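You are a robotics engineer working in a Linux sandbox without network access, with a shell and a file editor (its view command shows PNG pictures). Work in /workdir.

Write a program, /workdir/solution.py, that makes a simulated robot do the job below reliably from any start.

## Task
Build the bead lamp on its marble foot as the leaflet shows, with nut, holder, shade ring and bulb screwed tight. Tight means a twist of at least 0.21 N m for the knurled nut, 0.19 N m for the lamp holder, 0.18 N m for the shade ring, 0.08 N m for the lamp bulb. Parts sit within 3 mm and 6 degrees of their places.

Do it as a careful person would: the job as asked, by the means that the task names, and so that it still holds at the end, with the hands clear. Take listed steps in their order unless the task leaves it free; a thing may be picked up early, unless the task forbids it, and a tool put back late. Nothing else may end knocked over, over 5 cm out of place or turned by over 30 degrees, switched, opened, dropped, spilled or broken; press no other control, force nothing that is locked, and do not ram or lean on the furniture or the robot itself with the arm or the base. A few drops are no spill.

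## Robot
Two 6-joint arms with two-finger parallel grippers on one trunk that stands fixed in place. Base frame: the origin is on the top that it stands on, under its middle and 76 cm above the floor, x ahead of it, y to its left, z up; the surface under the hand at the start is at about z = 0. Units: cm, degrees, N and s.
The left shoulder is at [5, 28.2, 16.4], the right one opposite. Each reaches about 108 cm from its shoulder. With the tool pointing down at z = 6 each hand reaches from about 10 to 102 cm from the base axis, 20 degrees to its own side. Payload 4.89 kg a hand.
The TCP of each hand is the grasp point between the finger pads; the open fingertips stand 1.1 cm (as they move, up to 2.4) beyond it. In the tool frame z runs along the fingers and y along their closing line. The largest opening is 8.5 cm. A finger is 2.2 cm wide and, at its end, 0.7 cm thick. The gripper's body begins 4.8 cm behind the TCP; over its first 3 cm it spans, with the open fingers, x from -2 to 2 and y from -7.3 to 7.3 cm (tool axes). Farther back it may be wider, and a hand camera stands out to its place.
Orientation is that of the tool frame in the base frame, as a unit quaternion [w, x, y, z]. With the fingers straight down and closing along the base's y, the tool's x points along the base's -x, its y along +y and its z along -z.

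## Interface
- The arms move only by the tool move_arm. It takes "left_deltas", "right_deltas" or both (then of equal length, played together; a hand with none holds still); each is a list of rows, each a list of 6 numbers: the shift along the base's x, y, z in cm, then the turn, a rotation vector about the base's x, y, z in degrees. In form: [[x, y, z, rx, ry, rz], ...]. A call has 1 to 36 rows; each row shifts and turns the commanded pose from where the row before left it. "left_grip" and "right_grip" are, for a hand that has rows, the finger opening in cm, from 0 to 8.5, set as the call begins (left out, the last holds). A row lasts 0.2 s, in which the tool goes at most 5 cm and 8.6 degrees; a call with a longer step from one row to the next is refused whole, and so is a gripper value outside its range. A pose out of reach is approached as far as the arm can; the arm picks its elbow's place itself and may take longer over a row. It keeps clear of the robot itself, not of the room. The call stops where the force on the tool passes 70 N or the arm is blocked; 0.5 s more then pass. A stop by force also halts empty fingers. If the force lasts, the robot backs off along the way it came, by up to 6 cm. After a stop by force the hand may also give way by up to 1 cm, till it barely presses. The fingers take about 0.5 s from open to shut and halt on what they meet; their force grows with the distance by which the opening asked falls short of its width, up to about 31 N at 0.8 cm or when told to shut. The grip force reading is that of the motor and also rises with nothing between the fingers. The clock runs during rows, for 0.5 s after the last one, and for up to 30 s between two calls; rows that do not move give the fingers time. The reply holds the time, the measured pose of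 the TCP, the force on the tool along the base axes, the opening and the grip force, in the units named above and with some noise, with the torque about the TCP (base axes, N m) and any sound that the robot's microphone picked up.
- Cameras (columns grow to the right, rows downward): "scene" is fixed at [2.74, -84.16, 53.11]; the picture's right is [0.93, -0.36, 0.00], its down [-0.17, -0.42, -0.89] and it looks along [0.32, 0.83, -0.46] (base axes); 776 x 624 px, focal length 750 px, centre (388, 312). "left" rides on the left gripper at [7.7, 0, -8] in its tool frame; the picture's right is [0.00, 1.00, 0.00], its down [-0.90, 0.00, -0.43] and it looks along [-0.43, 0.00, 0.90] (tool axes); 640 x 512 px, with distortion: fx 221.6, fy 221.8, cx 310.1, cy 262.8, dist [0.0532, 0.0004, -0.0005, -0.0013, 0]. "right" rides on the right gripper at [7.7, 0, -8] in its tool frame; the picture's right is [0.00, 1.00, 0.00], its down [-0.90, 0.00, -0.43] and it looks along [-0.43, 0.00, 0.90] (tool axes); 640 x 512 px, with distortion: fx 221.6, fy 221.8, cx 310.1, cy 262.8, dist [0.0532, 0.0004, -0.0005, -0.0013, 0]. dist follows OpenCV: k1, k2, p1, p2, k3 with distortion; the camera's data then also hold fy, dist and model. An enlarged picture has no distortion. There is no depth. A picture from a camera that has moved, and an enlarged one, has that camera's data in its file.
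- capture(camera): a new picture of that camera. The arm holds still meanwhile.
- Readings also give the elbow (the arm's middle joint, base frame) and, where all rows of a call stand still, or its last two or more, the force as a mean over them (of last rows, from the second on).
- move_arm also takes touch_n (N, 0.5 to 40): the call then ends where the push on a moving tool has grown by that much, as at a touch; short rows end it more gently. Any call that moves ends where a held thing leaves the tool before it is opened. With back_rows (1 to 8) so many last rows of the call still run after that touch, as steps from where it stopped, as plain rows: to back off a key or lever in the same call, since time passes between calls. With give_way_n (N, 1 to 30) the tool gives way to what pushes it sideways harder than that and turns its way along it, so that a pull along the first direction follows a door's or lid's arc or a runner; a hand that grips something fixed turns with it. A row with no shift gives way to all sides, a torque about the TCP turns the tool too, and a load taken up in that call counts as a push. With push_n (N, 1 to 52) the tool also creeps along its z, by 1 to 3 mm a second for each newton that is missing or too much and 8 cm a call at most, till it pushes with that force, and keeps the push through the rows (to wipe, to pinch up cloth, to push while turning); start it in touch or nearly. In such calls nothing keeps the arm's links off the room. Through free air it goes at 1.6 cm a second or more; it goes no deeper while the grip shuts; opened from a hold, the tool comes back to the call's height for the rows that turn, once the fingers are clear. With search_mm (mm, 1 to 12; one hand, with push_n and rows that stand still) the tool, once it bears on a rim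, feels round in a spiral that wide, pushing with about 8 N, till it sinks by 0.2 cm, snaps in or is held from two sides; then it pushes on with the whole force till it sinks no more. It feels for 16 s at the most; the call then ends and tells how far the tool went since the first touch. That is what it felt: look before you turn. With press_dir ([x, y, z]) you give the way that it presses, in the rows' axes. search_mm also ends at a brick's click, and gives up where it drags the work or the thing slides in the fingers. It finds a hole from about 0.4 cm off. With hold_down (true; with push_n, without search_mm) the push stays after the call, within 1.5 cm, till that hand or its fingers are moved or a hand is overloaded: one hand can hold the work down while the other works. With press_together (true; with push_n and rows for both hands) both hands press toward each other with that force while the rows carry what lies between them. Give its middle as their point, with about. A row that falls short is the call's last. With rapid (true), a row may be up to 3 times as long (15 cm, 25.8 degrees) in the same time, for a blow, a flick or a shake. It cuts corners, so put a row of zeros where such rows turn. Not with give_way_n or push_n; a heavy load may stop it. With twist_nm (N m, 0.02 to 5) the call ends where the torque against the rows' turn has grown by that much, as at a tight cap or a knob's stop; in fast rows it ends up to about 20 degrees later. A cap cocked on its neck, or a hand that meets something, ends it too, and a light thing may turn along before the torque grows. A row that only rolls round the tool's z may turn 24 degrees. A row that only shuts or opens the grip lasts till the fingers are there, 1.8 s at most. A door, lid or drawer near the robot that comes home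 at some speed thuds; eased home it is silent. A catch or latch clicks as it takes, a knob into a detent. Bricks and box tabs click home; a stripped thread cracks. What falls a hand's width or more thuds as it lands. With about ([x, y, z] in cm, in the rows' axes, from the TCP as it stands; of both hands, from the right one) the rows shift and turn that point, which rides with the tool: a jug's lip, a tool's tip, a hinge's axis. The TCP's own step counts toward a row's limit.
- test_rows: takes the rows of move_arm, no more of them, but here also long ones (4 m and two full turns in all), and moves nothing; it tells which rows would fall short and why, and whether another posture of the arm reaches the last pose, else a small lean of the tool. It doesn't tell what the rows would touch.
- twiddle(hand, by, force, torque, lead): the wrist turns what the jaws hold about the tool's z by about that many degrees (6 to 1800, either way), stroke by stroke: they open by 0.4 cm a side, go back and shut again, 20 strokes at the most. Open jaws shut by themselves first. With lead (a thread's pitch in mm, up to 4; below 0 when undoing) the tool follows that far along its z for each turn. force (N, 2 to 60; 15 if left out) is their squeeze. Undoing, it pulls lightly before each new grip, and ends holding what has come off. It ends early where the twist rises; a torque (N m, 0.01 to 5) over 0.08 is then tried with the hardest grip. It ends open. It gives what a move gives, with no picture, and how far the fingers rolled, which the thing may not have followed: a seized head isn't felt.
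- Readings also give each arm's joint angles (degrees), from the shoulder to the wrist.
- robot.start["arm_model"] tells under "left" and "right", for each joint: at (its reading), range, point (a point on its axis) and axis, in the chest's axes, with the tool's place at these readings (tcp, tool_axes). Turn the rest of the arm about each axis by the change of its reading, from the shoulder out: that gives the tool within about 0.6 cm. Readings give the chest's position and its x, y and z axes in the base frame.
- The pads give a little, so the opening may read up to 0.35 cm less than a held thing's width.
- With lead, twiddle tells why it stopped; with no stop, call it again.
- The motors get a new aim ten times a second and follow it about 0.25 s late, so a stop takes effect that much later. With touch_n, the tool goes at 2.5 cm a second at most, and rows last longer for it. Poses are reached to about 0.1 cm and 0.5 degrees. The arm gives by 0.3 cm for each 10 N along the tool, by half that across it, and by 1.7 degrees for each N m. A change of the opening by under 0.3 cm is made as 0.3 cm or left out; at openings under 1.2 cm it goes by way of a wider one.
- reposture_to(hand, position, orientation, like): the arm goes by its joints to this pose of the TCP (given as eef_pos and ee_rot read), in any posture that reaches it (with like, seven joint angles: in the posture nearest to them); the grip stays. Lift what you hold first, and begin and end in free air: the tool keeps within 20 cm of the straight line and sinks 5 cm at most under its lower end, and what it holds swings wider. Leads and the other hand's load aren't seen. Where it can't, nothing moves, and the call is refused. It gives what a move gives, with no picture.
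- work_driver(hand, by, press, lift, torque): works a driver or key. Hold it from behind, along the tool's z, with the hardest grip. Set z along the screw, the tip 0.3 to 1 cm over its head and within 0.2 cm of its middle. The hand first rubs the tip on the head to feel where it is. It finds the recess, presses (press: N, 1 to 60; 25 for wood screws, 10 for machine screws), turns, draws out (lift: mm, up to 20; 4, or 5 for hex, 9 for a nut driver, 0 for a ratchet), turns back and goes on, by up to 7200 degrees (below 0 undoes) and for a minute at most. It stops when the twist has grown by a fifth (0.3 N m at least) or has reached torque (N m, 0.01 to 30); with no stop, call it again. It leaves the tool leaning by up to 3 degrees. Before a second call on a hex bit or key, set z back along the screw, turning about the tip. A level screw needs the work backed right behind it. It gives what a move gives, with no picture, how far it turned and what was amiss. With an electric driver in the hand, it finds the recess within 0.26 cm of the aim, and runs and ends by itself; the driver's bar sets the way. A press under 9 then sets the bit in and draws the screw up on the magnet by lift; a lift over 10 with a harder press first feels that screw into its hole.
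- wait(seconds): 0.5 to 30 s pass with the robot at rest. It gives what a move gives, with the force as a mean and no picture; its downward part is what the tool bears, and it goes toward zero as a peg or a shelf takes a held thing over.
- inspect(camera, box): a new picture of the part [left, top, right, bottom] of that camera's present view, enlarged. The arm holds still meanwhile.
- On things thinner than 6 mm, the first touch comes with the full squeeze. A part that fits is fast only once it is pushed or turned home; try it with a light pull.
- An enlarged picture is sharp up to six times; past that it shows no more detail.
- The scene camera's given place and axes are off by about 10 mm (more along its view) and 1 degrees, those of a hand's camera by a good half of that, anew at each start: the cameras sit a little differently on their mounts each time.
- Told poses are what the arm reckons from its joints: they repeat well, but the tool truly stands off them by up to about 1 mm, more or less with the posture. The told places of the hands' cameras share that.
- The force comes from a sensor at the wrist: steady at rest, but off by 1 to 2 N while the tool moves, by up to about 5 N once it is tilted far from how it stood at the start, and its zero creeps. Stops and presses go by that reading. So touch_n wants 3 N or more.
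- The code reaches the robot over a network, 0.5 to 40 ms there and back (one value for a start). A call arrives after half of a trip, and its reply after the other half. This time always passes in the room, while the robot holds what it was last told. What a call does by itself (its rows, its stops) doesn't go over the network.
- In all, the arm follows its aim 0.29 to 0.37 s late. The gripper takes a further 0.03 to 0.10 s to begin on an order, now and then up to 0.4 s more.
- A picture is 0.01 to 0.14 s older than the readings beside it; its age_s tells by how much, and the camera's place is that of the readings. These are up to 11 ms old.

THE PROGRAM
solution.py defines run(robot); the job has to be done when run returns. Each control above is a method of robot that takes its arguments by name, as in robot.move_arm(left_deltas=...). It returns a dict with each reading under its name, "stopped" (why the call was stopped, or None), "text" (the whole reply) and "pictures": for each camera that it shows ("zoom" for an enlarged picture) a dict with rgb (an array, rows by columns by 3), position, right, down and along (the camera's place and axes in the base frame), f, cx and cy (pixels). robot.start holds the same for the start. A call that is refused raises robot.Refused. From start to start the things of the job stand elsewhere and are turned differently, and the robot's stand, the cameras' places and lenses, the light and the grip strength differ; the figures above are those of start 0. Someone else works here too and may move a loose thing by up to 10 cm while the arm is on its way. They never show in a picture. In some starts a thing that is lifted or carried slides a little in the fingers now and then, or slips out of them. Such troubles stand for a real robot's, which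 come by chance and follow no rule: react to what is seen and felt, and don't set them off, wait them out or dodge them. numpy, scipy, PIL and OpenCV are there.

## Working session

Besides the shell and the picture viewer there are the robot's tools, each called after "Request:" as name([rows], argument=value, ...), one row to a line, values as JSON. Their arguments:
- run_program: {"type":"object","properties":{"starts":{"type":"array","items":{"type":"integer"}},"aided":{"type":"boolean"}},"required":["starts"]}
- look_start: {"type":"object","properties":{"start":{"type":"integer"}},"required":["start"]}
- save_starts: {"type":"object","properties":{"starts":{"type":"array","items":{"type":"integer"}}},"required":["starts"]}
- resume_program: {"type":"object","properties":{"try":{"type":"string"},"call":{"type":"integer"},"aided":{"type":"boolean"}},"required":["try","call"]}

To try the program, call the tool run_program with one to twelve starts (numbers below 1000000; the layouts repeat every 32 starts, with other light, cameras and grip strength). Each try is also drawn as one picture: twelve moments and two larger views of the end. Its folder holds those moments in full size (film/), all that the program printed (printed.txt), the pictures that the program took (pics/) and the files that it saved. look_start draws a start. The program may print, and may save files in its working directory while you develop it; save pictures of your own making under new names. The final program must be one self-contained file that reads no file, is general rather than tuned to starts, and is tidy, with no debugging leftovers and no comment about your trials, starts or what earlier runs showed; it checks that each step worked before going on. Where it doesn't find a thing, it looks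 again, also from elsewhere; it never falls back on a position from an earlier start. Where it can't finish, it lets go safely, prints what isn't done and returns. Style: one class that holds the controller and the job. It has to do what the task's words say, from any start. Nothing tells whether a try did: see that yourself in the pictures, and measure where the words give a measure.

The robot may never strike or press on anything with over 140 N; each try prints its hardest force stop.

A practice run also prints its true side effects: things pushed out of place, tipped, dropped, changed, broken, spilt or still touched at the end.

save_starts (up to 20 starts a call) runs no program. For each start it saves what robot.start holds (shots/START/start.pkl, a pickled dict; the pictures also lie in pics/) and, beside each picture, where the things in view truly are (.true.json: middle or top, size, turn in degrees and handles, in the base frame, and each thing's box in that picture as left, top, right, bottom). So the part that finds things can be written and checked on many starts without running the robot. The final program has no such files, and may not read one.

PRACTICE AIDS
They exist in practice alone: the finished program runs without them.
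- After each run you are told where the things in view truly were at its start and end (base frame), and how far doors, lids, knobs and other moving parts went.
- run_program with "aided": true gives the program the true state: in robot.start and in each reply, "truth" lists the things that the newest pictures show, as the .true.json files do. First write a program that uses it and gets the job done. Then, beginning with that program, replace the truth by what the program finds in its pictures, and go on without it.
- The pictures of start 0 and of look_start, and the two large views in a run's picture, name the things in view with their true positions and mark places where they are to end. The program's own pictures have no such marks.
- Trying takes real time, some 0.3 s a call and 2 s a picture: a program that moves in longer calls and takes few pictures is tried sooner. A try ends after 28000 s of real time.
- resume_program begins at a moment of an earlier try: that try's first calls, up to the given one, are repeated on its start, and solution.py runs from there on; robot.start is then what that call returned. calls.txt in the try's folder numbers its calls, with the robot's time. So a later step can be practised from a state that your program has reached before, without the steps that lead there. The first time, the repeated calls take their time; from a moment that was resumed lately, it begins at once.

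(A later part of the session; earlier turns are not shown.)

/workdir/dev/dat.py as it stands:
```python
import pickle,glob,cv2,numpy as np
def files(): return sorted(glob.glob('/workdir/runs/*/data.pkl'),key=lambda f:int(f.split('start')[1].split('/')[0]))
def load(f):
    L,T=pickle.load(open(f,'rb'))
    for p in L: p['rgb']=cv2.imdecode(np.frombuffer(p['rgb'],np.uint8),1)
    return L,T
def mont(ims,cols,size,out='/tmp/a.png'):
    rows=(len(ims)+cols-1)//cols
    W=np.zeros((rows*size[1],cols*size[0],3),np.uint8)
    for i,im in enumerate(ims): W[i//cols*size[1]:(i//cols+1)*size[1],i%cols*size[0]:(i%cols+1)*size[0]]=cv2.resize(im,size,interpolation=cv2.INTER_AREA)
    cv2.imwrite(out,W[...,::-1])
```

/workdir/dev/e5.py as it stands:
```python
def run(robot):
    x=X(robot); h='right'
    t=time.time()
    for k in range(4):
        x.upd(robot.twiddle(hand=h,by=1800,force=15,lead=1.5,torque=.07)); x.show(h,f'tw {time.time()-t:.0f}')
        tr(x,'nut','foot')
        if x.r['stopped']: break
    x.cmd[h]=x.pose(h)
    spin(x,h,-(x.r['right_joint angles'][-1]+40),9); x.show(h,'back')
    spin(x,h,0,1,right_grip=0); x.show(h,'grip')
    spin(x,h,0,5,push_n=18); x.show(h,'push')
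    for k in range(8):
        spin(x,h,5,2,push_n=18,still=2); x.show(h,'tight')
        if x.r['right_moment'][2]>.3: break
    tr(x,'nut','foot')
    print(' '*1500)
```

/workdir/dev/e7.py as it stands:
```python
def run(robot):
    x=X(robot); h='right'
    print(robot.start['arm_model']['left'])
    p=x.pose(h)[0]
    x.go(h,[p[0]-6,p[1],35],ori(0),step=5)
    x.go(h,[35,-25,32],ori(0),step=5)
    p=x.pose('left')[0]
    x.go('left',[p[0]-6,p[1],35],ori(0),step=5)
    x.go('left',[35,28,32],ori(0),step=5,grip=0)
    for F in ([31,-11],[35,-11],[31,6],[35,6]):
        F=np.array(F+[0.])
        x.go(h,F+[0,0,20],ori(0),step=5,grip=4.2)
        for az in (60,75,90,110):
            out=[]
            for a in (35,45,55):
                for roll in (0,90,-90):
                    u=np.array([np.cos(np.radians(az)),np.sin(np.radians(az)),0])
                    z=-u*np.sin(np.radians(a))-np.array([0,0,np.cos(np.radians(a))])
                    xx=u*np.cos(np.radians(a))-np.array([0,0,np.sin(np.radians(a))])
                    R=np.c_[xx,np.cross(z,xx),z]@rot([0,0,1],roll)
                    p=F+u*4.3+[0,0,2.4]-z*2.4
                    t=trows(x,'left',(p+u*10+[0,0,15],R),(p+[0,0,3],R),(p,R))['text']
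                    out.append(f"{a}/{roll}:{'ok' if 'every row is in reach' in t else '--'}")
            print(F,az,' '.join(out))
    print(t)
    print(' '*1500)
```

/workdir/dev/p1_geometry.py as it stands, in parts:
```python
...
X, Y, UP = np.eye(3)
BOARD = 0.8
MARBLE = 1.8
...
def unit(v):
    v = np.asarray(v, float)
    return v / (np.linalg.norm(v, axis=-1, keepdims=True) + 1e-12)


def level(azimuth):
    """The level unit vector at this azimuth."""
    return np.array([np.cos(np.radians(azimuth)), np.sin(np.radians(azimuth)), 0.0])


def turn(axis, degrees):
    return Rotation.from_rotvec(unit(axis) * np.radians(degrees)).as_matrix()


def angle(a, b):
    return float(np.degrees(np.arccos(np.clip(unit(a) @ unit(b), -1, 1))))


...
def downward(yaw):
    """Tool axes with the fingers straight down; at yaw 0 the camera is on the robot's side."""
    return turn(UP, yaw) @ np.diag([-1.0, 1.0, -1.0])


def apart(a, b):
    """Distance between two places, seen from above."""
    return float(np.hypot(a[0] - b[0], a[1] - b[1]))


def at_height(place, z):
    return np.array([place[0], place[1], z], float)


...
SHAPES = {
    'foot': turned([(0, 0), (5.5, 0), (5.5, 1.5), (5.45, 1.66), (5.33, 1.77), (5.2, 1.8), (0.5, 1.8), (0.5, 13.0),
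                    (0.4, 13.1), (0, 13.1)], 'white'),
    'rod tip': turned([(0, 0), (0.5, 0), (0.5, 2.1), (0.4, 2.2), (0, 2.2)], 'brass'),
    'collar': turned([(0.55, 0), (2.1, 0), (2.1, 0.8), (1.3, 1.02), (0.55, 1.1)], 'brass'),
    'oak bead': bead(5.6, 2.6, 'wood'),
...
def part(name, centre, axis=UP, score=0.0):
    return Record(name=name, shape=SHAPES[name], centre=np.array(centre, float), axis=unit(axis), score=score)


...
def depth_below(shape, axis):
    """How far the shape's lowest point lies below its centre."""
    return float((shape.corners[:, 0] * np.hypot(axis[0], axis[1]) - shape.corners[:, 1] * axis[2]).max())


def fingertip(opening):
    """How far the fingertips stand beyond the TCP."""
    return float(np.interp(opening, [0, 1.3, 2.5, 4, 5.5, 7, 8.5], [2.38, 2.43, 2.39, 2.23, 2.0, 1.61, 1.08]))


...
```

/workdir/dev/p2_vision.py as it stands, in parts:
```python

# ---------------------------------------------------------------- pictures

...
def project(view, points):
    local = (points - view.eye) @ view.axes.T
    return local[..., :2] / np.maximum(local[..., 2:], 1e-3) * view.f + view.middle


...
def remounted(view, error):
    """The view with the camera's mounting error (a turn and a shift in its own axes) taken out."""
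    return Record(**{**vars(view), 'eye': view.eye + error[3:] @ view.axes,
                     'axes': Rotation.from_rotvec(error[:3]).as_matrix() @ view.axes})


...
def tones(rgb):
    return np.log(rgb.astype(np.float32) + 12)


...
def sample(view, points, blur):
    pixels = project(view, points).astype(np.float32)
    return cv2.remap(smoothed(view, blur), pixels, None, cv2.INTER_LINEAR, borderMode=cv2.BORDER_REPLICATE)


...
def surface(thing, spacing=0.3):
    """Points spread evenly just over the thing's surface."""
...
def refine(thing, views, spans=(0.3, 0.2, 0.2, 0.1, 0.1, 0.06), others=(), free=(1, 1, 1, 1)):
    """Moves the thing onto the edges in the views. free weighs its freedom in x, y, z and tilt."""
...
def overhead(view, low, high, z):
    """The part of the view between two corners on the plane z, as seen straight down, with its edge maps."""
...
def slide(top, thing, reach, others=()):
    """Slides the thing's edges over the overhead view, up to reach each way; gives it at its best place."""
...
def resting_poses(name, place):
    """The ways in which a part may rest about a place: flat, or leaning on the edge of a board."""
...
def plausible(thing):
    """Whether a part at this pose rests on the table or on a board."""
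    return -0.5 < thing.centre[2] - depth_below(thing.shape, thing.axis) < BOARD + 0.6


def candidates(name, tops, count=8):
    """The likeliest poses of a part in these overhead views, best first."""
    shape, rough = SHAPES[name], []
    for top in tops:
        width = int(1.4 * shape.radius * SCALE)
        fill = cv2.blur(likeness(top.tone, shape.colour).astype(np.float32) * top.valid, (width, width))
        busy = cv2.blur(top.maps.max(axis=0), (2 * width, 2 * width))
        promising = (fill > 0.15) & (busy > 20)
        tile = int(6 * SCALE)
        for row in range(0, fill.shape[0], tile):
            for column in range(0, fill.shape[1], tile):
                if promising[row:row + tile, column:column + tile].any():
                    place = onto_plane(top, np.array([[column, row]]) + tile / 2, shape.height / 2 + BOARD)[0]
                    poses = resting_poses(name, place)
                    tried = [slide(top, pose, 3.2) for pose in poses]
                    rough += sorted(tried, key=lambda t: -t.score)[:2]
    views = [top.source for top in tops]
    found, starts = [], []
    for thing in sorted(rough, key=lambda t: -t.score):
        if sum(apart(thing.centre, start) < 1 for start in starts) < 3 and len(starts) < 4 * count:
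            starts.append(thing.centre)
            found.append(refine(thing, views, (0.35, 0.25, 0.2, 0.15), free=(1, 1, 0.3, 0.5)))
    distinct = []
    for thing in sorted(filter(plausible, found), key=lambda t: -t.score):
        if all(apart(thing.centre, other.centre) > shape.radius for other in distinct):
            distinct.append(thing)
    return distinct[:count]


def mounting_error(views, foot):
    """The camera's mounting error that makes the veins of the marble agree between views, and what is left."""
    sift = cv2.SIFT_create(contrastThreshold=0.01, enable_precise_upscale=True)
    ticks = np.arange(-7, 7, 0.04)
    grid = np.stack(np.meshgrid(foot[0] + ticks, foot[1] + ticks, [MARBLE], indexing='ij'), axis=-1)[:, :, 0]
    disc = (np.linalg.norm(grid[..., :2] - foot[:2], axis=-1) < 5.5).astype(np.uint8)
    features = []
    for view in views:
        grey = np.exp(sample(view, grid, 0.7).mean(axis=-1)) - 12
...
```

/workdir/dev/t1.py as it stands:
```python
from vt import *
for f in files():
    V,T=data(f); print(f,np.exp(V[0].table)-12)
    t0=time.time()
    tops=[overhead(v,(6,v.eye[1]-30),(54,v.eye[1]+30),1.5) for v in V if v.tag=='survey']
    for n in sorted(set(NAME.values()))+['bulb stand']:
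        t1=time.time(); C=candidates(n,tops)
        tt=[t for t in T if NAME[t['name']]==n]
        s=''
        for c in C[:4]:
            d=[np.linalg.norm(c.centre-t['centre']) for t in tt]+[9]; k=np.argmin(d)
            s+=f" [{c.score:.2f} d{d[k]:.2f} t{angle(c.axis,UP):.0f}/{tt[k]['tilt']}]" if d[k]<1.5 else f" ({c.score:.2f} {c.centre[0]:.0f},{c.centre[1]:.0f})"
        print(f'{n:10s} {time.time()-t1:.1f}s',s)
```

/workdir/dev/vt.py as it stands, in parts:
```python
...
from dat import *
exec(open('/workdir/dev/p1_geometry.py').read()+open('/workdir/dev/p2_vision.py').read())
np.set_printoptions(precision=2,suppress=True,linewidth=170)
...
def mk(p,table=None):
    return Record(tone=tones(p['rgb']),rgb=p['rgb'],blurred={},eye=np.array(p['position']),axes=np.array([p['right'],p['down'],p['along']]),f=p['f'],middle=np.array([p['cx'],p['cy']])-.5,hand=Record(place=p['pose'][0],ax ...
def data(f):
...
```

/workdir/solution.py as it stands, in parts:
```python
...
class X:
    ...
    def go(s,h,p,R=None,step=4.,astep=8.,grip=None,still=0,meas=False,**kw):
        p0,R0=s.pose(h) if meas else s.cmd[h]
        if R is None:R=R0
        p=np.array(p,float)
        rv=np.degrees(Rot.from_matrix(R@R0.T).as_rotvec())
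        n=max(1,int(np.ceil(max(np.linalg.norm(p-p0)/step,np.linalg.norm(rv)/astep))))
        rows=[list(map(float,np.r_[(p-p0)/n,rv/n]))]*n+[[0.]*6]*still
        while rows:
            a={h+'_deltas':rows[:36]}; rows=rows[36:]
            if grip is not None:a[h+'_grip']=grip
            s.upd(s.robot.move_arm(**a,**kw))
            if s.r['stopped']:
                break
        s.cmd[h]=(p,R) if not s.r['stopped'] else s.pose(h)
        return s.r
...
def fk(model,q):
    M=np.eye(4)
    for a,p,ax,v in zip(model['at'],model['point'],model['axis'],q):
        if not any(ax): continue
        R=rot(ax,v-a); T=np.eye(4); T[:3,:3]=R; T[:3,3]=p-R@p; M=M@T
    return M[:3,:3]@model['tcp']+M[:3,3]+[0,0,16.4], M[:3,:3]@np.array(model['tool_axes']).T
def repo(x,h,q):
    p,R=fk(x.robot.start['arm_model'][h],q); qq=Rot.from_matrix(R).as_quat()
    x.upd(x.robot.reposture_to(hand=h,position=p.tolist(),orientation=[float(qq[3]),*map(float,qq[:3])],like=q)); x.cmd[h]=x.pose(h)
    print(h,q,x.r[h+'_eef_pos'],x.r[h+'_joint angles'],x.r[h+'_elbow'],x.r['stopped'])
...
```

```bash
cd /workdir/dev; timeout 570 python t1.py | sort | cut -c1-100
```

```text
/workdir/runs/016_start32/data.pkl [176. 152. 121.]
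/workdir/runs/016_start33/data.pkl [168. 139. 105.]
/workdir/runs/016_start34/data.pkl [176. 145. 111.]
/workdir/runs/016_start35/data.pkl [174. 145. 113.]
/workdir/runs/016_start36/data.pkl [170. 150. 118.]
/workdir/runs/016_start38/data.pkl [148. 122.  93.]
bulb       5.5s  [0.57 d0.18 t75/77] (0.44 24,6) (0.41 26,-27) (0.26 24,8)
bulb       5.9s  [0.70 d0.09 t2/0] (0.42 21,-15) (0.37 22,-13) (0.31 30,-11)
bulb       6.7s  [0.78 d0.05 t2/0] (0.41 22,-16) (0.39 21,-17) (0.32 34,-39)
bulb       6.9s  [0.61 d0.09 t74/77] (0.42 27,-15) (0.41 19,-13) (0.31 22,-2)
bulb       6.9s  [0.76 d0.08 t3/0] (0.41 23,-13) (0.36 24,-12) (0.27 22,17)
bulb       7.7s  [0.68 d0.13 t8/0] (0.41 23,-13) (0.28 23,-11) (0.27 46,-29)
bulb stand 0.7s  (0.70 27,-14) (0.53 21,-1) (0.53 22,11) (0.46 19,-12)
bulb stand 0.8s  (0.52 22,-1) (0.47 27,22) (0.47 22,-14) (0.34 37,-39)
bulb stand 1.0s  (0.57 20,-5) (0.49 17,11) (0.47 22,-17) (0.34 47,42)
bulb stand 1.1s  (0.72 32,-20) (0.51 21,-9) (0.38 26,-27) (0.37 24,6)
bulb stand 1.2s  (0.46 23,-12) (0.45 20,-1) (0.43 17,14) (0.36 35,43)
bulb stand 1.2s  (0.59 24,0) (0.55 24,13) (0.45 24,-12) (0.34 36,-48)
collar     2.0s  [0.52 d0.06 t22/21] (0.21 22,-18) (0.20 21,-24) (0.20 45,42)
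collar     2.0s  [0.52 d0.16 t21/22] (0.25 24,7) (0.21 35,-30) (0.18 21,15)
collar     2.2s  [0.60 d0.14 t18/0] (0.25 24,-22) (0.21 25,30) (0.20 38,-48)
collar     2.4s  [0.56 d0.09 t24/22] (0.30 26,-22) (0.21 24,-12) (0.20 25,31)
collar     2.4s  [0.60 d0.10 t1/0] (0.25 21,-23) (0.23 19,-12) (0.22 20,22)
collar     2.8s  [0.60 d0.11 t2/0] (0.27 31,-19) (0.26 35,44) (0.22 22,-12)
dish       2.1s  [0.62 d0.18 t6/0] (0.18 36,-15) (0.18 21,-2) (0.18 34,-23)
dish       2.4s  [0.61 d0.11 t7/0] (0.21 37,-24) (0.16 21,-23) (0.14 29,-2)
dish       2.8s  [0.61 d0.14 t6/0] (0.23 38,-13) (0.22 36,-21) (0.17 39,-48)
dish       2.8s  [0.62 d0.22 t8/0] (0.18 46,34) (0.18 44,-27) (0.16 20,22)
dish       3.2s  [0.57 d0.12 t6/0] (0.19 41,-34) (0.19 38,-21) (0.17 24,0)
dish       3.5s  [0.53 d0.15 t4/0] (0.21 42,-16) (0.20 41,-7) (0.17 18,32)
foot       1.5s  [0.56 d0.06 t0/0] (0.14 22,-15) (0.13 25,-2) (0.10 25,5)
foot       1.9s  [0.57 d0.06 t0/0] (0.20 43,-35) (0.15 25,-17) (0.15 34,-42)
foot       2.0s  [0.54 d0.20 t0/0] (0.13 31,-21) (0.11 40,33) (0.11 39,-20)
foot       2.0s  [0.56 d0.03 t0/0] (0.23 36,-33) (0.13 20,8) (0.12 20,14)
foot       2.1s  [0.53 d0.10 t0/0] (0.24 42,-36) (0.15 36,-42) (0.12 33,5)
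foot       2.2s  [0.58 d0.12 t0/0] (0.12 24,5) (0.10 33,-10) (0.10 23,-1)
holder     1.7s  [0.57 d0.06 t20/20] (0.32 45,44) (0.21 38,-48) (0.18 22,-14)
holder     2.0s  [0.61 d0.11 t0/0] (0.19 19,-13) (0.17 22,11) (0.15 22,5)
holder     2.1s  [0.66 d0.08 t0/0] (0.16 26,-27) (0.14 26,1) (0.11 32,-20)
holder     2.3s  [0.58 d0.08 t1/0] (0.27 46,42) (0.17 22,-16) (0.11 18,4)
holder     2.9s  [0.62 d0.20 t1/0] (0.20 47,-42) (0.15 23,-13) (0.13 22,8)
holder     3.1s  [0.63 d0.02 t1/0] (0.20 38,-48) (0.16 24,-13) (0.15 24,7)
lid        2.2s  [0.61 d0.13 t1/0] (0.20 34,-45) (0.19 22,-15) (0.17 21,-24)
lid        2.3s  [0.61 d0.12 t1/0] (0.25 35,-13) (0.22 34,-42) (0.21 22,-1)
lid        2.9s  [0.53 d0.18 t2/0] (0.21 20,21) (0.18 32,-20) (0.17 21,16)
lid        3.2s  [0.59 d0.22 t2/0] (0.21 24,1) (0.19 25,-43) (0.18 24,14)
lid        3.5s  [0.62 d0.05 t2/0] (0.22 21,-1) (0.21 34,-15) (0.21 30,-43)
lid        3.7s  [0.62 d0.07 t2/0] (0.22 38,-8) (0.19 18,32) (0.18 41,-37)
nut        3.3s  [0.60 d0.08 t9/0] (0.36 33,-20) (0.31 45,-15) (0.27 21,-9)
nut        3.3s  [0.73 d0.18 t12/0] (0.34 18,11) (0.31 20,-5) (0.30 43,-14)
nut        4.2s  [0.71 d0.22 t15/0] (0.30 27,23) (0.24 36,-49) (0.22 21,-14)
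nut        5.1s  [0.57 d0.37 t21/0] (0.33 19,-1) (0.27 17,14) (0.23 38,-8)
nut        5.2s  [0.73 d0.24 t14/0] (0.34 27,-14) (0.27 34,-14) (0.26 48,44)
nut        5.5s  [0.63 d0.25 t15/0] (0.37 45,-12) (0.26 24,1) (0.23 24,13)
oak bead   2.4s  [0.52 d0.05 t0/0] (0.27 22,-16) (0.26 41,-14) (0.23 18,4)
oak bead   2.7s  [0.53 d0.11 t1/0] (0.27 35,-13) (0.26 35,-49) (0.20 24,29)
oak bead   2.8s  [0.42 d0.13 t1/0] (0.25 44,-15) (0.21 20,16) (0.20 25,2)
oak bead   3.1s  [0.55 d0.12 t1/0] (0.31 22,-13) (0.29 40,-48) (0.27 37,-11)
oak bead   3.6s  [0.53 d0.05 t2/0] (0.28 24,-12) (0.26 43,-12) (0.22 40,-47)
oak bead   4.0s  [0.51 d0.12 t0/0] (0.29 22,-12) (0.26 39,-6) (0.25 48,-41)
red bead   2.4s  [0.59 d0.16 t4/0] (0.20 42,39) (0.17 24,7) (0.14 20,22)
red bead   2.7s  [0.62 d0.12 t0/0] (0.23 46,46) (0.18 36,-48) (0.15 38,-48)
red bead   2.9s  [0.61 d0.10 t26/24] (0.21 45,44) (0.19 47,43) (0.14 21,-17)
red bead   2.9s  [0.62 d0.13 t29/28] (0.17 19,22) (0.16 18,-12) (0.14 22,11)
red bead   3.3s  [0.54 d0.42 t10/0] (0.14 36,-47) (0.13 38,-47) (0.12 23,-13)
red bead   3.7s  [0.64 d0.12 t2/0] (0.20 42,-43) (0.16 46,-42) (0.15 22,23)
ring       2.2s  [0.64 d0.16 t26/0] (0.38 20,22) (0.37 21,-2) (0.37 26,-17)
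ring       2.6s  [0.80 d0.13 t0/0] (0.37 22,-1) (0.35 27,23) (0.33 46,45)
ring       2.9s  [0.78 d0.07 t2/0] (0.40 24,7) (0.34 37,-19) (0.29 21,-9)
ring       2.9s  [0.79 d0.07 t0/0] (0.33 29,-14) (0.32 46,43) (0.28 20,-5)
ring       3.2s  [0.80 d0.05 t0/0] (0.40 21,19) (0.36 40,-35) (0.31 24,0)
ring       3.5s  [0.72 d0.38 t15/0] (0.33 33,-9) (0.28 32,-7) (0.27 46,-30)
shade      2.1s  [0.69 d0.16 t8/9] (0.22 31,-2) (0.21 31,-7) (0.17 24,-17)
shade      2.3s  [0.71 d0.05 t0/0] (0.43 45,38) (0.24 30,-1) (0.20 34,-39)
shade      2.5s  [0.70 d0.11 t12/11] (0.36 42,31) (0.22 30,-7) (0.19 33,-13)
shade      3.0s  [0.72 d0.04 t0/0] (0.39 46,35) (0.27 29,-4) (0.20 24,-16)
shade      3.1s  [0.58 d0.16 t5/0] (0.24 33,-1) (0.21 34,-5) (0.17 26,-10)
shade      3.8s  [0.64 d0.08 t0/0] (0.38 40,44) (0.26 31,2) (0.19 30,-2)
spacer     3.3s  [0.74 d0.23 t15/0] (0.56 33,-20) [0.53 d0.10 t41/41] (0.53 43,40)
spacer     3.3s  [0.77 d0.07 t2/0] [0.73 d0.11 t9/0] (0.53 27,-14) (0.44 48,44)
spacer     3.8s  [0.80 d0.15 t9/0] [0.71 d0.28 t11/0] (0.47 46,45) (0.36 16,19)
spacer     4.8s  [0.80 d0.08 t12/0] [0.71 d0.07 t24/25] (0.60 46,42) (0.46 44,45)
spacer     4.9s  [0.78 d0.29 t41/42] [0.66 d0.20 t30/31] (0.41 21,9) (0.37 22,-12)
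spacer     5.3s  [0.75 d0.09 t4/0] [0.72 d0.26 t18/0] (0.39 24,7) (0.37 21,20)
teal bead  1.1s  [0.55 d0.19 t1/0] (0.15 24,7) (0.13 26,-28) (0.10 36,-7)
teal bead  1.3s  [0.54 d0.08 t3/0] (0.18 20,22) (0.14 48,-29) (0.14 18,-12)
teal bead  1.7s  [0.55 d0.21 t3/0] (0.16 35,44) (0.16 22,-12) (0.14 23,23)
teal bead  1.7s  [0.59 d0.09 t35/33] (0.14 22,-14) (0.13 17,18) (0.12 36,-48)
teal bead  1.9s  [0.51 d0.12 t5/0] (0.16 22,19) (0.13 40,-48) (0.13 24,-12)
teal bead  1.9s  [0.64 d0.10 t30/29] (0.15 21,-17) (0.14 20,19) (0.09 33,-6)
```

```bash
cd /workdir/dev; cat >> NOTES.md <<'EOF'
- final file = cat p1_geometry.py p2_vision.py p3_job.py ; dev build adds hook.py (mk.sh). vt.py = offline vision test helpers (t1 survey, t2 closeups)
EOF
python - <<'EOF'
s=open('p2_vision.py').read()
s=s.replace("def candidates(name, tops, count=8):","def candidates(name, tops, others=(), count=6):")
s=s.replace("found.append(refine(thing, views, (0.35, 0.25, 0.2, 0.15), free=(1, 1, 0.3, 0.5)))","found.append(refine(thing, views, (0.35, 0.25, 0.2, 0.15), others, (1, 1, 0.3, 0.5)))")
s=s.replace('''def mounting_error(''','''def closest_fit(guess, views, others=()):
    """The resting pose near a guess that close views agree with best; flat wins where it does about as well."""
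    if guess.name == 'bulb' and guess.axis[2] > 0.9:
        others = [*others, part('bulb stand', at_height(guess.centre, BOARD + 0.8))]
    size = guess.shape.radius + guess.shape.height / 2 + 4
    top = overhead(views[-1], guess.centre - size, guess.centre + size, guess.centre[2])
    rough = [slide(top, pose, 2) for pose in resting_poses(guess.name, guess.centre)]
    starts = [guess, rough[0], *sorted(rough[1:], key=lambda t: -t.score)[:3]]
    fits = [refine(start, views, (0.4, 0.3, 0.2, 0.2, 0.1, 0.1, 0.06), others) for start in starts]
    best = max(fits, key=lambda t: t.score * plausible(t))
    if angle(best.axis, UP) < (15 if guess.name == 'bulb' else 6 if best.shape.radius > 3 else 10):
        floor = BOARD if best.centre[2] - best.shape.height / 2 > BOARD / 2 else 0
        flat = part(best.name, at_height(best.centre, floor + best.shape.height / 2))
        flat = refine(flat, views, (0.15, 0.1, 0.06), others, (1, 1, 0, 0))
        if flat.score > 0.8 * best.score or angle(best.axis, UP) < 4:
            return part(flat.name, flat.centre, UP, max(flat.score, best.score))
    return best


def mounting_error(''')
open('p2_vision.py','w').write(s)
EOF
cat > p3_job.py <<'EOF'

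# ---------------------------------------------------------------- the hand

def pose(place, axes):
    return Record(place=np.array(place, float), axes=axes)


def shifted(start, offset):
    return pose(start.place + offset, start.axes)


def carried(hand, held):
    """A part that is given in the tool's frame, in the base frame."""
    return part(held.name, hand.place + hand.axes @ held.centre, hand.axes @ held.axis, held.score)


def in_tool(hand, thing):
    """A part that is given in the base frame, in the tool's frame."""
    return part(thing.name, (thing.centre - hand.place) @ hand.axes, thing.axis @ hand.axes, thing.score)


def spin_between(start, end):
    return np.degrees(Rotation.from_matrix(end.axes @ start.axes.T).as_rotvec())


def blend(start, end, share):
    spin = Rotation.from_rotvec(np.radians(spin_between(start, end)) * share).as_matrix()
    return pose(start.place + share * (end.place - start.place), spin @ start.axes)


def rows_between(start, end, step, swivel=8.0):
    shift, spin = end.place - start.place, spin_between(start, end)
    count = int(max(np.linalg.norm(shift) / step, np.linalg.norm(spin) / swivel)) + 1
    return [(np.r_[shift, spin] / count).tolist()] * count


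def hand_points(opening):
    """Points on the fingers, links, wrist and camera of a hand, in the tool's frame."""
    half, tip = opening / 2, fingertip(opening)
    points = [(x, side * (half + out), tip - back) for x in (-1.1, 0, 1.1) for side in (1, -1)
              for back in (0, 1, 2, 3.5) for out in (0, 0.75 + 0.35 * back)]
    knuckle = 5.2 + opening / 4
    points += [(x, y * span, z) for x in (-2, 2) for y in (-1, -0.6, 0.6, 1)
               for z, span in ((-3, half + 2.8), (-5, knuckle), (-8, knuckle))]
    points += [radius * level(azimuth) + z * UP for azimuth in range(0, 360, 24)
               for z, radius in ((-7, 3.9), (-10, 4.3), (-13, 4.5), (-16, 4.5), (-19, 4.8), (-23, 6.5))]
    points += [(8.3, 0, -9.3) + 3.2 * unit((x, y, z)) for x in (-1, 0, 1) for y in (-1, 0, 1) for z in (-1, 0, 1)]
    return np.array(points, float)


def columns(thing):
    """Upright cylinders (x, y, radius, top) that together enclose the thing."""
    if thing.name == 'foot':
        return [(*thing.centre[:2], 5.5, MARBLE), (*thing.centre[:2], 1.2, thing.shape.height)]
    if thing.name == 'bulb':
        return [(*ball[:2], radius, ball[2] + radius) for along, radius in ((1.2, 1.6), (-0.5, 1.1), (-2, 0.9))
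                for ball in [thing.centre + along * thing.axis]]
    radius = thing.shape.radius + 0.4 * thing.shape.height * np.hypot(*thing.axis[:2])
    return [(*thing.centre[:2], radius, thing.centre[2] + depth_below(thing.shape, -thing.axis))]


# ---------------------------------------------------------------- the job

def step(name, guide, mouth, seat, thread=None, twist=0.0):
    """One step of the leaflet. The part goes onto the guide; the heights are those of the part's underside:
    where it meets the guide, where it ends and where its thread takes. twist is what counts as tight."""
    return Record(name=name, guide=guide, mouth=mouth, seat=seat, thread=thread, twist=twist)


LEAFLET = [
    step('collar', 'rod tip', 13.1, 1.8),
    step('oak bead', 'rod tip', 13.1, 2.9),
    step('spacer', 'rod tip', 13.1, 5.5),
    step('teal bead', 'rod tip', 13.1, 6.4),
    step('spacer', 'rod tip', 13.1, 8.6),
    step('red bead', 'rod tip', 13.1, 9.5),
    step('nut', 'rod tip', 13.1, 11.2, thread=12.07, twist=0.21),
    step('holder', 'rod tip', 13.1, 12.5, thread=12.9, twist=0.19),
    step('dish', 'holder', 15.7, 13.7),
    step('ring', 'holder', 15.7, 13.9, thread=14.5, twist=0.18),
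    step('bulb', 'holder', 15.7, 14.3, thread=14.9, twist=0.08),
    step('shade', 'dish', 14.9, 13.95),
    step('lid', 'shade', 21.35, 20.75),
]
OTHER = {'right': 'left', 'left': 'right'}
SIDE = {'right': -1, 'left': 1}
READY_JOINTS = [0, 0, 0, 90, 90, 90, 0]
PARKED_JOINTS = [60, -27, 0, 62, 35, 90, 60]
SURVEYS = [[(37, -24), (37, 0), (37, 22)],
           [(42, -32), (32, -14), (42, -2), (32, 12), (42, 26)],
           [(33, -30), (28, -16), (44, -16), (26, 0), (44, 12), (28, 18), (35, 30)]]
STILL = [[0.0] * 6]
SEEN = 0.4


class LampBuilder:
    """Finds the parts with the hand cameras and puts them on the foot in the leaflet's order."""

    def __init__(self, robot):
        self.robot = robot
        self.reading = robot.start
        self.aim = {hand: self.measured(hand) for hand in SIDE}
        self.mount_error = {}
        self.hand = None
        self.parked = set()
        self.table = None
        self.overheads = []
        self.loose = []
        self.mistaken = []
        self.lamp = []
        self.held = None
        self.steadying = None
        self.to_do = list(LEAFLET)

    # ------------------------------------------------------------ the whole job

    def run(self):
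        try:
            self.persist(self.prepare)
            while self.to_do:
                task = self.to_do[0]
                self.persist(self.put_on, task)
                if task.twist:
                    self.persist(self.screw_tight, task)
                self.to_do.pop(0)
                print(f'{task.name}: done')
        except (RuntimeError, self.robot.Refused) as trouble:
            print(f'Stopped: {trouble}. Not done: {", ".join(task.name for task in self.to_do)}.')
        self.withdraw()

    def persist(self, action, *arguments):
        """Does an action; after a setback it takes stock and tries again."""
        for remaining in range(6, -1, -1):
            try:
                return action(*arguments)
            except (RuntimeError, self.robot.Refused) as trouble:
                if not remaining:
                    raise
                print(f'Setback: {trouble}')
                self.take_stock()

    def take_stock(self):
        self.act('wait', seconds=1.0)
        self.aim = {hand: self.measured(hand) for hand in SIDE}
        if self.held and not self.gripping():
            self.held = None
        if self.hand and self.aim[self.hand].place[2] < 30:
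            near_lamp = self.lamp and apart(self.aim[self.hand].place, self.lamp[0].centre) < 6
            rise = max(self.safe_height() - self.aim[self.hand].place[2], 0) if near_lamp else 6
            self.move(shifted(self.aim[self.hand], rise * UP), step=1.0, touch_n=12)
        self.free_foot()

    def withdraw(self):
        """Puts down what is still held, and takes both hands clear."""
        for action in (self.take_stock, lambda: self.held and self.set_down(), lambda: self.park(self.hand)):
            try:
                action()
            except (RuntimeError, self.robot.Refused) as trouble:
                print(f'While withdrawing: {trouble}')

    def prepare(self):
        for hand in SIDE:
            if hand not in self.parked and hand != self.hand:
                self.go(pose(at_height(self.aim[hand].place, 36), downward(0)), self.ready(hand), hand=hand)
        self.hand = self.hand or 'right'
        self.park(OTHER[self.hand])
        self.find_foot()
        self.calibrate()
        self.survey()

    # ------------------------------------------------------------ moving

    def act(self, control, **arguments):
        self.reading = getattr(self.robot, control)(**arguments)
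        return self.reading['stopped']

    def measured(self, hand=None):
        hand = hand or self.hand
        w, x, y, z = self.reading[f'{hand}_ee_rot']
        return Record(place=np.array(self.reading[f'{hand}_eef_pos'], float),
                      axes=Rotation.from_quat([x, y, z, w]).as_matrix(), opening=self.reading[f'{hand}_opening'])

    def move(self, *poses, hand=None, step=4.0, grip=None, rest=1, **options):
        """Takes a hand through the poses; gives the reason if it doesn't arrive."""
        hand = hand or self.hand
        rows, goal = [], self.aim[hand]
        for following in poses:
            rows += rows_between(goal, following, step) + STILL * rest
            goal = following
        if grip is not None:
            options[f'{hand}_grip'] = float(np.clip(grip, 0, 8.5))
        stopped = None
        while rows and not stopped:
            stopped = self.act('move_arm', **{f'{hand}_deltas': rows[:36]}, **options)
            rows = rows[36:]
        now = self.measured(hand)
        if not stopped and (np.linalg.norm(now.place - goal.place) > 0.7
                            or np.linalg.norm(spin_between(now, goal)) > 3):
            stopped = 'the hand fell short'
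        self.aim[hand] = now if stopped else blend(goal, now, 0.4)
        return stopped

    def go(self, *poses, **options):
        stopped = self.move(*poses, **options)
        if stopped:
            raise RuntimeError(stopped)

    def settle(self, goal):
        """Goes to a nearby pose and takes out what error is left."""
        for _ in range(3):
            self.go(goal, step=2.0)
            if apart(self.measured().place, goal.place) < 0.06:
                break

    def set_fingers(self, opening, hand=None):
        hand = hand or self.hand
        self.move(self.aim[hand], hand=hand, grip=opening, rest=4)

    def gripping(self):
        return (self.reading[f'{self.hand}_finger_force'] > 8
                and -0.45 < self.measured().opening - self.held.shape.grip < 0.3 and self.measured().opening > 0.15)

    def reposture(self, hand, goal, joints):
        x, y, z, w = Rotation.from_matrix(goal.axes).as_quat().tolist()
        stopped = self.act('reposture_to', hand=hand, position=goal.place.tolist(), orientation=[w, x, y, z],
                           like=joints)
        self.aim[hand] = self.measured(hand)
        if stopped:
            raise RuntimeError(stopped)

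    def ready(self, hand):
        return pose((36, 24 * SIDE[hand], 34), downward(0))

    def park(self, hand):
        """Folds an arm up and back, which leaves the whole table to the other one."""
        if hand in self.parked:
            return
        if hand == self.hand:
            self.travel(self.ready(hand))
        model = self.robot.start['arm_model'][hand]
        goal = pose(model['tcp'], np.array(model['tool_axes']).T)
        for now, point, axis, wanted in list(zip(model['at'], model['point'], model['axis'], PARKED_JOINTS))[::-1]:
            joint = turn(axis, wanted - now)
            goal = pose(point + joint @ (goal.place - point), joint @ goal.axes)
        self.reposture(hand, shifted(goal, self.reading['chest position']), PARKED_JOINTS)
        self.parked.add(hand)

    def unpark(self, hand):
        if hand in self.parked:
            self.parked.remove(hand)
            self.reposture(hand, self.ready(hand), READY_JOINTS)

    def work_with(self, hand):
        if hand != self.hand:
            self.park(self.hand)
            self.hand = hand
        self.unpark(hand)
        if hand not in self.mount_error:
            self.calibrate()

    def clearance(self, poses, opening, ignore=None):
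        """For each pose, the room between the hand with its load and the things known to stand about."""
        points = hand_points(opening)
        if self.held:
            points = np.r_[points, surface(self.held, self.held.shape.radius / 2.5)]
        solids = [column for thing in self.loose + self.lamp if thing is not ignore for column in columns(thing)]
        x, y, radius, top = np.array(solids + [(0, 0, 1e3, -1)]).T[:, :, None]
        placed = [(at.place + points @ at.axes.T).T for at in poses]
        return np.array([np.maximum(np.hypot(px - x, py - y) - radius, pz - top).min() for px, py, pz in placed])

    def safe_height(self):
        """The height of the TCP at which the hand and its load pass over everything."""
        hanging = self.held.centre[2] + self.held.shape.height / 2 if self.held else 0
        return max([13.1] + [columns(thing)[-1][3] for thing in self.lamp]) + max(hanging, 2.4) + 2.5

    def reachable(self, poses):
        start, rows = self.aim[self.hand], []
        for following in poses:
            rows += rows_between(start, following, 30, 60)
            start = following
        return 'every row is in reach' in self.robot.test_rows(**{f'{self.hand}_deltas': rows})['text']

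    def halfway(self, start, end):
        """The pose halfway, turned the way round that keeps the wrist off its stop."""
        middle = 30 * -SIDE[self.hand]
        yaws = [(np.degrees(np.arctan2(-at.axes[0, 1], at.axes[1, 1])) - middle + 180) % 360 for at in (start, end)]
        turned_half = turn(UP, (yaws[1] - yaws[0]) / 2)
        return blend(pose(start.place, turned_half @ start.axes), pose(end.place, turned_half.T @ end.axes), 0.5)

    def route(self, goal, *beyond, ignore=None):
        """Poses that lead to the goal clear of everything, and from which those beyond are in reach; or None."""
        start, opening = self.aim[self.hand], self.measured().opening
        ends = self.clearance([start, goal], opening, ignore)
        lowest = max(start.place[2], goal.place[2])
        heights = [0] + [z for z in (lowest, lowest + 3, self.safe_height(), self.safe_height() + 4) if z >= lowest]
        inward = goal.place + 9 * unit(at_height((33, 0) - goal.place[:2], 0))
        outward = start.place + 9 * unit(at_height((33, 0) - start.place[:2], 0))
        for leave, arrive in ((start.place, goal.place), (start.place, inward), (outward, goal.place)):
            for z in heights:
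                first = pose(at_height(leave, max(z, start.place[2])), start.axes)
                last = pose(at_height(arrive, max(z, goal.place[2])), goal.axes)
                way = [start, first, self.halfway(first, last), last, goal]
                legs = [(a, b, len(rows_between(a, b, 1.5, 10))) for a, b in zip(way, way[1:])]
                passed = [blend(a, b, (k + 1) / n) for a, b, n in legs for k in range(n)]
                room = [np.minimum(ends - 0.1 + 0.1 * np.linalg.norm([at.place - start.place, at.place - goal.place],
                                                                     axis=1), 1.8).min() for at in passed]
                if (self.clearance(passed, opening, ignore) >= room).all() and self.reachable(way[1:] + list(beyond)):
                    return [b for a, b in zip(way, way[1:]) if b is goal or len(rows_between(a, b, 0.05, 0.5)) > 1]
        return None

    def travel(self, goal, **options):
        way = self.route(goal)
        if not way:
            raise RuntimeError('there is no clear way for the hand')
        self.go(*way, step=3.0 if self.held else 4.5, **options)

    # ------------------------------------------------------------ looking

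    def view_of(self, picture):
        view = Record(tone=tones(picture['rgb']), blurred={}, eye=np.array(picture['position'], float),
                      axes=np.array([picture['right'], picture['down'], picture['along']], float), f=picture['f'],
                      middle=np.array([picture['cx'], picture['cy']]) - 0.5, hand=self.measured(), table=self.table)
        return remounted(view, self.mount_error.get(self.hand, np.zeros(6)))

    def zoom(self, box):
        return self.view_of(self.robot.inspect(camera=self.hand, box=[float(v) for v in box])['pictures']['zoom'])

    def look(self, centre, size):
        """An enlarged picture of what lies within size of a point."""
        wide, now = self.view_of(self.robot.start['pictures'][self.hand]), self.measured()
        w, x, y, z = self.robot.start[f'{self.hand}_ee_rot']
        as_at_start = (self.robot.start[f'{self.hand}_eef_pos']
                       + Rotation.from_quat([x, y, z, w]).apply((centre - now.place) @ now.axes))
        distance = max((as_at_start - wide.eye) @ wide.axes[2], 1)
        half = min(size / distance * wide.f, 190) * np.array([1.25, 1])
        middle = np.clip(project(wide, as_at_start), half, wide.tone.shape[1::-1] - half)
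        return self.zoom([*(middle - half), *(middle + half)])

    def calibrate(self):
        """Finds how the working hand's camera sits on its mount, from six views of the marble."""
        foot = at_height(self.lamp[0].centre, self.safe_height() + 2)
        side = SIDE[self.hand]
        for lift in (0, 2):
            views = []
            for offset, axes in (((0, 0, 0), downward(90 * side)), ((0, 0, 0), downward(0)),
                                 ((0, 0, 0), downward(-120 * side)), ((6, 8 * side, 0), downward(0)),
                                 ((-3, 0, 0), turn(Y, -20) @ downward(0)),
                                 ((0, -8 * side, 2), turn(X, 20 * side) @ downward(0))):
                way = self.route(pose(foot + offset + lift * UP, axes))
                if way:
                    self.go(*way, grip=8.5)
                    views.append(self.look(at_height(foot, 3), 8))
            error, misfit = mounting_error(views, foot)
            if misfit < 0.04:
                self.mount_error[self.hand] = self.mount_error.get(self.hand, 0) + error
                return
        raise RuntimeError('the camera could not be calibrated on the marble')

    def overview(self, places):
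        """Looks down on the table from these places."""
        views = []
        for x, y in sorted(places, key=lambda place: place[1], reverse=self.aim[self.hand].place[1] > 0):
            way = self.route(pose((x, y, 34), downward(0)))
            if way:
                self.go(*way, step=4.5)
                views.append(self.zoom([150, 30, 470, 286]))
        if self.table is None:
            self.table = np.median(np.concatenate([view.tone[::8, ::8].reshape(-1, 3) for view in views]), axis=0)
        for view in views:
            view.table = self.table
        self.overheads = [overhead(view, (4, view.eye[1] - 30), (56, view.eye[1] + 30), 1.5) for view in views]
        return views

    def find_foot(self):
        for places in SURVEYS:
            self.overview(places)
            found = candidates('foot', self.overheads)
            if found and found[0].score > 0.25:
                self.lamp = self.lamp or [part('foot', at_height(found[0].centre, SHAPES['foot'].height / 2))]
                self.centre_lamp(found[0].centre)
                return
        raise RuntimeError('the foot is not to be seen')

    def centre_lamp(self, place):
        for thing in self.lamp:
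            thing.centre[:2] = place[:2]

    def survey(self, wanted=None):
        """Brings the list of loose parts up to date; looks from more places while the wanted one is missing."""
        for places in SURVEYS:
            views = self.overview(places)
            again = [refine(thing, views, (0.3, 0.2, 0.15), self.lamp, (1, 1, 0.3, 0.5)) for thing in self.loose]
            self.loose = [old for old, new in zip(self.loose, again) if new.score > SEEN]
            missing = [task.name for task in LEAFLET[len(self.lamp) - 1:]]
            for thing in self.loose + [self.held] * bool(self.held):
                if thing.name in missing:
                    missing.remove(thing.name)
            found = [thing for name in set(missing) for thing in candidates(name, self.overheads, self.lamp)]
            if any(thing.name == 'bulb' and thing.score > SEEN and thing.axis[2] < 0.7 for thing in found):
                if not any(thing.name == 'bulb stand' for thing in self.loose):
                    missing.append('bulb stand')
                    found += candidates('bulb stand', self.overheads, self.lamp)
            for thing in sorted(found, key=lambda t: -t.score):
                taken = any(apart(thing.centre, other.centre) < max(thing.shape.radius, other.shape.radius)
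                            for other in self.loose + self.lamp[:1])
                refuted = sum(apart(thing.centre, other.centre) < 1 for other in self.mistaken
                              if other.name == thing.name) > 1
                if thing.name in missing and thing.score > 0.8 * SEEN and not taken and not refuted:
                    missing.remove(thing.name)
                    self.loose.append(thing)
            if not wanted or any(thing.name == wanted for thing in self.loose):
                return
        raise RuntimeError(f'the {wanted} is not to be seen')

    def spot(self, guess, view, others, reach=2.0):
        """Where a part of the lamp, upright and at a known height, stands in a view."""
        size = guess.shape.radius + guess.shape.height / 2 + reach + 2
        top = overhead(view, guess.centre - size, guess.centre + size, guess.centre[2])
        fits = [refine(start, [view], (0.25, 0.15, 0.1, 0.06, 0.06), others, (1, 1, 0, 0))
                for start in (guess, slide(top, guess, reach, others))]
        return max(fits, key=lambda t: t.score)

    # ------------------------------------------------------------ picking up and putting down

    def grasps(self, thing, view=None):
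        """Ways to take a part from above, the best first."""
        shape, lean = thing.shape, np.hypot(*thing.axis[:2])
        underside = thing.centre - thing.axis * shape.height / 2
        middle = underside + thing.axis * (shape.tips + shape.height) / 2
        tips = underside[2] + thing.axis[2] * shape.tips + 0.5 * lean
        tips = max(tips, BOARD + 0.12) if lean else tips
        rims = (4.0, -4.0) if thing.name == 'dish' else (0.0,)
        options = []
        for yaw in np.arange(-120, 181, 15) * -SIDE[self.hand]:
            for rim in rims:
                axes = downward(yaw)
                grasp = pose(at_height(middle + rim * axes[:, 1], tips + fingertip(shape.grip)), axes)
                for spare in (1.6, 0.9):
                    opening = min(shape.grip + spare, 8.5)
                    room = self.clearance([grasp], opening, thing)[0]
                    cost = (3 * max(1.2 - room, 0) + (1.6 - spare) + abs(yaw) / 300 + 12 * abs(axes[:, 1] @ thing.axis)
                            + 0.3 * max(grasp.place[0] + 9 * axes[0, 0] - 42, 0)
                            + 0.02 * apart(grasp.place, (33, 0)))
                    if view and tips < BOARD + 0.1:
                        prints = at_height(grasp.place, 0.4) + hand_points(opening + 0.6)[:48] @ axes.T * [1, 1, 0]
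                        cost -= 5 * float(np.sort((sample(view, prints[None], 3)[0] - view.table)[:, 1])[:8].mean())
                    if room > -0.2:
                        options.append(Record(**vars(grasp), opening=opening, cost=cost))
        return sorted(options, key=lambda option: option.cost)

    def first_in_reach(self, grasps, tolerance=2.5):
        """The best of these grasps that the working hand can get to, or None."""
        for grasp in grasps[:24]:
            if grasp.cost < grasps[0].cost + tolerance and self.route(shifted(grasp, -8 * grasp.axes[:, 2]), grasp):
                return grasp
        return None

    def examine(self, thing, grasp):
        """Looks at a part from beside and from over its grasp; gives its true pose, or None if it isn't there."""
        over, views = shifted(grasp, -8 * grasp.axes[:, 2]), []
        size = np.hypot(thing.shape.radius, thing.shape.height / 2) + 1.5
        asides = [shifted(over, over.axes @ offset) for offset in ((0, 9, -2), (0, -9, -2), (-9, 0, -2), (-9, 0, -8))]
        for aside in sorted(asides[:3], key=lambda at: apart(at.place, self.aim[self.hand].place)) + asides[3:]:
            way = self.clearance([aside], 8.5)[0] > 1.5 and self.route(aside)
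            if way:
                self.go(*way, step=4.5, grip=grasp.opening)
                views.append(self.look(thing.centre, size))
                break
        self.travel(over, grip=grasp.opening)
        views.append(self.look(thing.centre, size))
        found = closest_fit(thing, views, self.lamp)
        self.loose = [other for other in self.loose if other is not thing]
        if found.score < SEEN or not plausible(found):
            self.mistaken.append(thing)
            return None, views[-1]
        self.loose.append(found)
        return found, views[-1]

    def pick_up(self, name, hands):
        """Finds a part and takes it with the first of these hands that can."""
        for _ in range(4):
            if not any(thing.name == name for thing in self.loose):
                self.survey(name)
            guess = min((thing for thing in self.loose if thing.name == name), key=lambda t: t.centre[1] ** 2)
            grasp = None
            for hand, tolerance in [(hand, 2.5) for hand in hands] + [(hand, 20) for hand in hands[::-1]]:
                if not grasp:
                    self.work_with(hand)
                    grasp = self.first_in_reach(self.grasps(guess), tolerance)
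            if not grasp:
                self.loose = [other for other in self.loose if other is not guess]
                self.mistaken.append(guess)
                raise RuntimeError(f'neither hand can get to the {name}')
            thing, view = self.examine(guess, grasp)
            if not thing:
                print(f'The {name} is not where it was.')
                self.survey(name)
                continue
            for _ in range(3):
                options = self.grasps(thing, view)
                for option in options:
                    option.cost += np.linalg.norm(spin_between(option, grasp)) / 200
                grasp = self.first_in_reach(sorted(options, key=lambda option: option.cost), 20)
                if not grasp:
                    break
                if self.close_on(thing, grasp):
                    return
                break
        raise RuntimeError(f'the {name} could not be picked up')

    def close_on(self, thing, grasp):
        """Lowers the open fingers round a part, shuts them and lifts; tells whether the part came along."""
        back = -grasp.axes[:, 2]
        clear_of_it = min(thing.centre[2] + depth_below(thing.shape, -thing.axis) + 3.2 - grasp.place[2], 7)
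        self.travel(shifted(grasp, 8 * back), grip=grasp.opening)
        self.settle(shifted(grasp, clear_of_it * back))
        if self.move(grasp, step=0.45, touch_n=6) and (self.measured().place - grasp.place) @ back > 0.2:
            self.go(shifted(grasp, 8 * back))
            return False
        self.set_fingers(thing.shape.grip - 0.5 if thing.name == 'shade' else 0)
        self.held = in_tool(self.measured(), thing)
        if thing.name != 'dish':
            self.held.centre[1] = 0
        if self.gripping():
            self.loose = [other for other in self.loose if other is not thing]
            self.move(shifted(self.aim[self.hand], 3 * UP), step=1.0)
        if not self.gripping():
            self.held = None
            self.set_fingers(grasp.opening)
            self.go(shifted(self.aim[self.hand], 5 * UP))
        return bool(self.held)

    def free_spot(self):
        """A bare place on the table beside the foot, in reach of both hands."""
        def cost(place):
            busy = 0.0
            for top in self.overheads:
                column, row = np.round(project(top, at_height(place, top.z))).astype(int)
                window = np.s_[max(row - 40, 0):max(row + 40, 0), max(column - 40, 0):max(column + 40, 0)]
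                if top.valid[window].sum() > 3000:
                    busy = max(busy, float((top.maps.max(axis=0)[window] > 110).mean()))
            room = min([apart(place, thing.centre) - thing.shape.radius for thing in self.loose + self.lamp])
            return 60 * busy + max(9 - room, 0) + 0.1 * apart(place, self.lamp[0].centre + (3, 14, 0))

        return min((at_height(self.lamp[0].centre + (dx, dy, 0), 0) for dx in range(-3, 10, 3)
                    for dy in range(11, 24, 3)), key=cost)

    def set_down(self):
        """Puts the held part on a bare place, where it comes to lie flat and can be taken anew."""
        axes, name = downward(0), self.held.name
        load = carried(pose((0, 0, 0), axes), self.held)
        goal = pose(self.free_spot() + depth_below(load.shape, load.axis) * UP - load.centre, axes)
        self.travel(shifted(goal, 4 * UP))
        self.move(shifted(goal, -0.1 * UP), step=0.4, touch_n=4)
        place = carried(self.measured(), self.held).centre
        self.release()
        self.go(shifted(self.aim[self.hand], 8 * UP), step=2.0)
        self.loose.append(part(name, at_height(place, load.shape.height / 2)))

    def release(self):
        self.set_fingers(self.held.shape.grip + 1.5)
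        self.held = None

    # ------------------------------------------------------------ assembling

    def guide_of(self, task):
        if task.guide == 'rod tip':
            return part('rod tip', at_height(self.lamp[0].centre, 12.0))
        return next(thing for thing in self.lamp if thing.name == task.guide)

    def sighting_pose(self, task, axes):
        """A pose over the lamp from which the camera sees the guide past the held part."""
        guide, shape = self.guide_of(task), self.held.shape
        hanging = self.held.centre[2] + shape.height / 2
        z = self.safe_height() + 1
        reach = (7.7 - max(shape.radius, 1.3)) * (8 + z - task.mouth) / (8 + hanging)
        aside = max(8.3 + max(guide.shape.radius, 1.8) - reach, 0)
        return pose(at_height(guide.centre, z) - axes @ (aside, self.held.centre[1], 0), axes)

    def sight_guide(self, task):
        """Measures where the guide stands; tells whether it was seen."""
        guide = self.guide_of(task)
        marker = self.lamp[-1] if task.guide == 'rod tip' else guide
        view = self.look((guide.centre + marker.centre) / 2,
                         marker.shape.radius + 1.5 + 0.25 * (guide.centre[2] - marker.centre[2]))
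        others = [thing for thing in self.lamp if thing is not marker] + [carried(view.hand, self.held)]
        found = self.spot(marker, view, others)
        if found.score < 0.75 * SEEN:
            return False
        self.centre_lamp(found.centre)
        if marker is not guide:
            others = self.lamp[1:] + others[-1:]
            tip = refine(self.guide_of(task), [view], (0.2, 0.15, 0.1, 0.06, 0.06), others, (1, 1, 0, 0))
            if tip.score > 0.5 * SEEN and apart(tip.centre, found.centre) < 0.3:
                self.centre_lamp(tip.centre)
        return True

    def check_hold(self):
        """Measures how the part sits in the fingers; tells whether it sits square enough to be fitted."""
        expected = carried(self.measured(), self.held)
        view = self.look(expected.centre, np.hypot(expected.shape.radius, expected.shape.height / 2) + 1)
        if not self.gripping():
            raise RuntimeError(f'the {expected.name} has slipped out')
        steady = refine(expected, [view], (0.2, 0.15, 0.1, 0.06, 0.06), free=(1, 1, 0, 0))
        starts = [steady] + [part(expected.name, expected.centre + view.hand.axes @ (x, 0, z), expected.axis)
                             for x, z in ((0, 0.4), (0.4, 0), (-0.4, 0))]
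        slid = max((refine(start, [view]) for start in starts), key=lambda t: t.score)
        unmoved = angle(slid.axis, steady.axis) < 3 and abs(slid.centre[2] - steady.centre[2]) < 0.2
        best = steady if unmoved or steady.score > 0.95 * slid.score else slid
        if best.score < 0.75 * SEEN:
            return False
        self.held = in_tool(view.hand, best)
        off_centre = abs(self.held.centre[0])
        return angle(best.axis, UP) < 4 and off_centre < 0.35 and abs(best.centre[2] - expected.centre[2]) < 0.4

    def over_guide(self, axes, underside, nudge=(0, 0)):
        """The pose that holds the part on the lamp's axis, with its underside at this height."""
        load = carried(pose((0, 0, 0), axes), self.held)
        bottom = load.centre - load.axis * load.shape.height / 2
        return pose(at_height(self.lamp[0].centre[:2] + nudge, underside) - bottom, axes)

    def underside(self):
        return carried(self.measured(), self.held).centre[2] - self.held.shape.height / 2

    def put_on(self, task):
        """Fetches a part, and leaves it in its place or started on its thread."""
        axes = downward(90 if task.twist else 0)
        for _ in range(5):
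            if not self.held:
                self.pick_up(task.name, ['right', 'left'] if task.twist else [self.hand, OTHER[self.hand]])
            if angle(self.held.axis, -UP) < 4 and not (task.twist and self.hand == 'left'):
                self.travel(self.sighting_pose(task, axes))
                if self.check_hold():
                    break
            self.set_down()
        else:
            raise RuntimeError(f'the {task.name} would not sit square in the fingers')
        if not self.sight_guide(task):
            self.set_down()
            self.find_foot()
            raise RuntimeError('the lamp was not where it had been')
        if task.twist:
            self.steady_foot()
        self.enter(task, axes)
        self.release()
        self.lamp.append(part(task.name, at_height(self.lamp[0].centre, task.seat + SHAPES[task.name].height / 2)))
        if not task.twist and not self.in_place(task):
            self.lamp.pop()
            raise RuntimeError(f'the {task.name} is not in its place')

    def enter(self, task, axes):
        """Lowers the held part onto its guide, feeling round for the way in if it lands on the rim."""
        nudges = [np.zeros(2)] * 2 + [0.16 * level(60 * k)[:2] for k in range(6)]
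        for attempt, nudge in enumerate(nudges):
            if attempt == 1 or task.twist and attempt == 0:
                self.go(pose(at_height(self.aim[self.hand].place, self.safe_height() + 1), axes), step=2.0)
                self.go(self.sighting_pose(task, axes))
                if not (self.check_hold() and self.sight_guide(task)):
                    raise RuntimeError(f'the {task.name} and the lamp could not be lined up')
            if attempt < 2:
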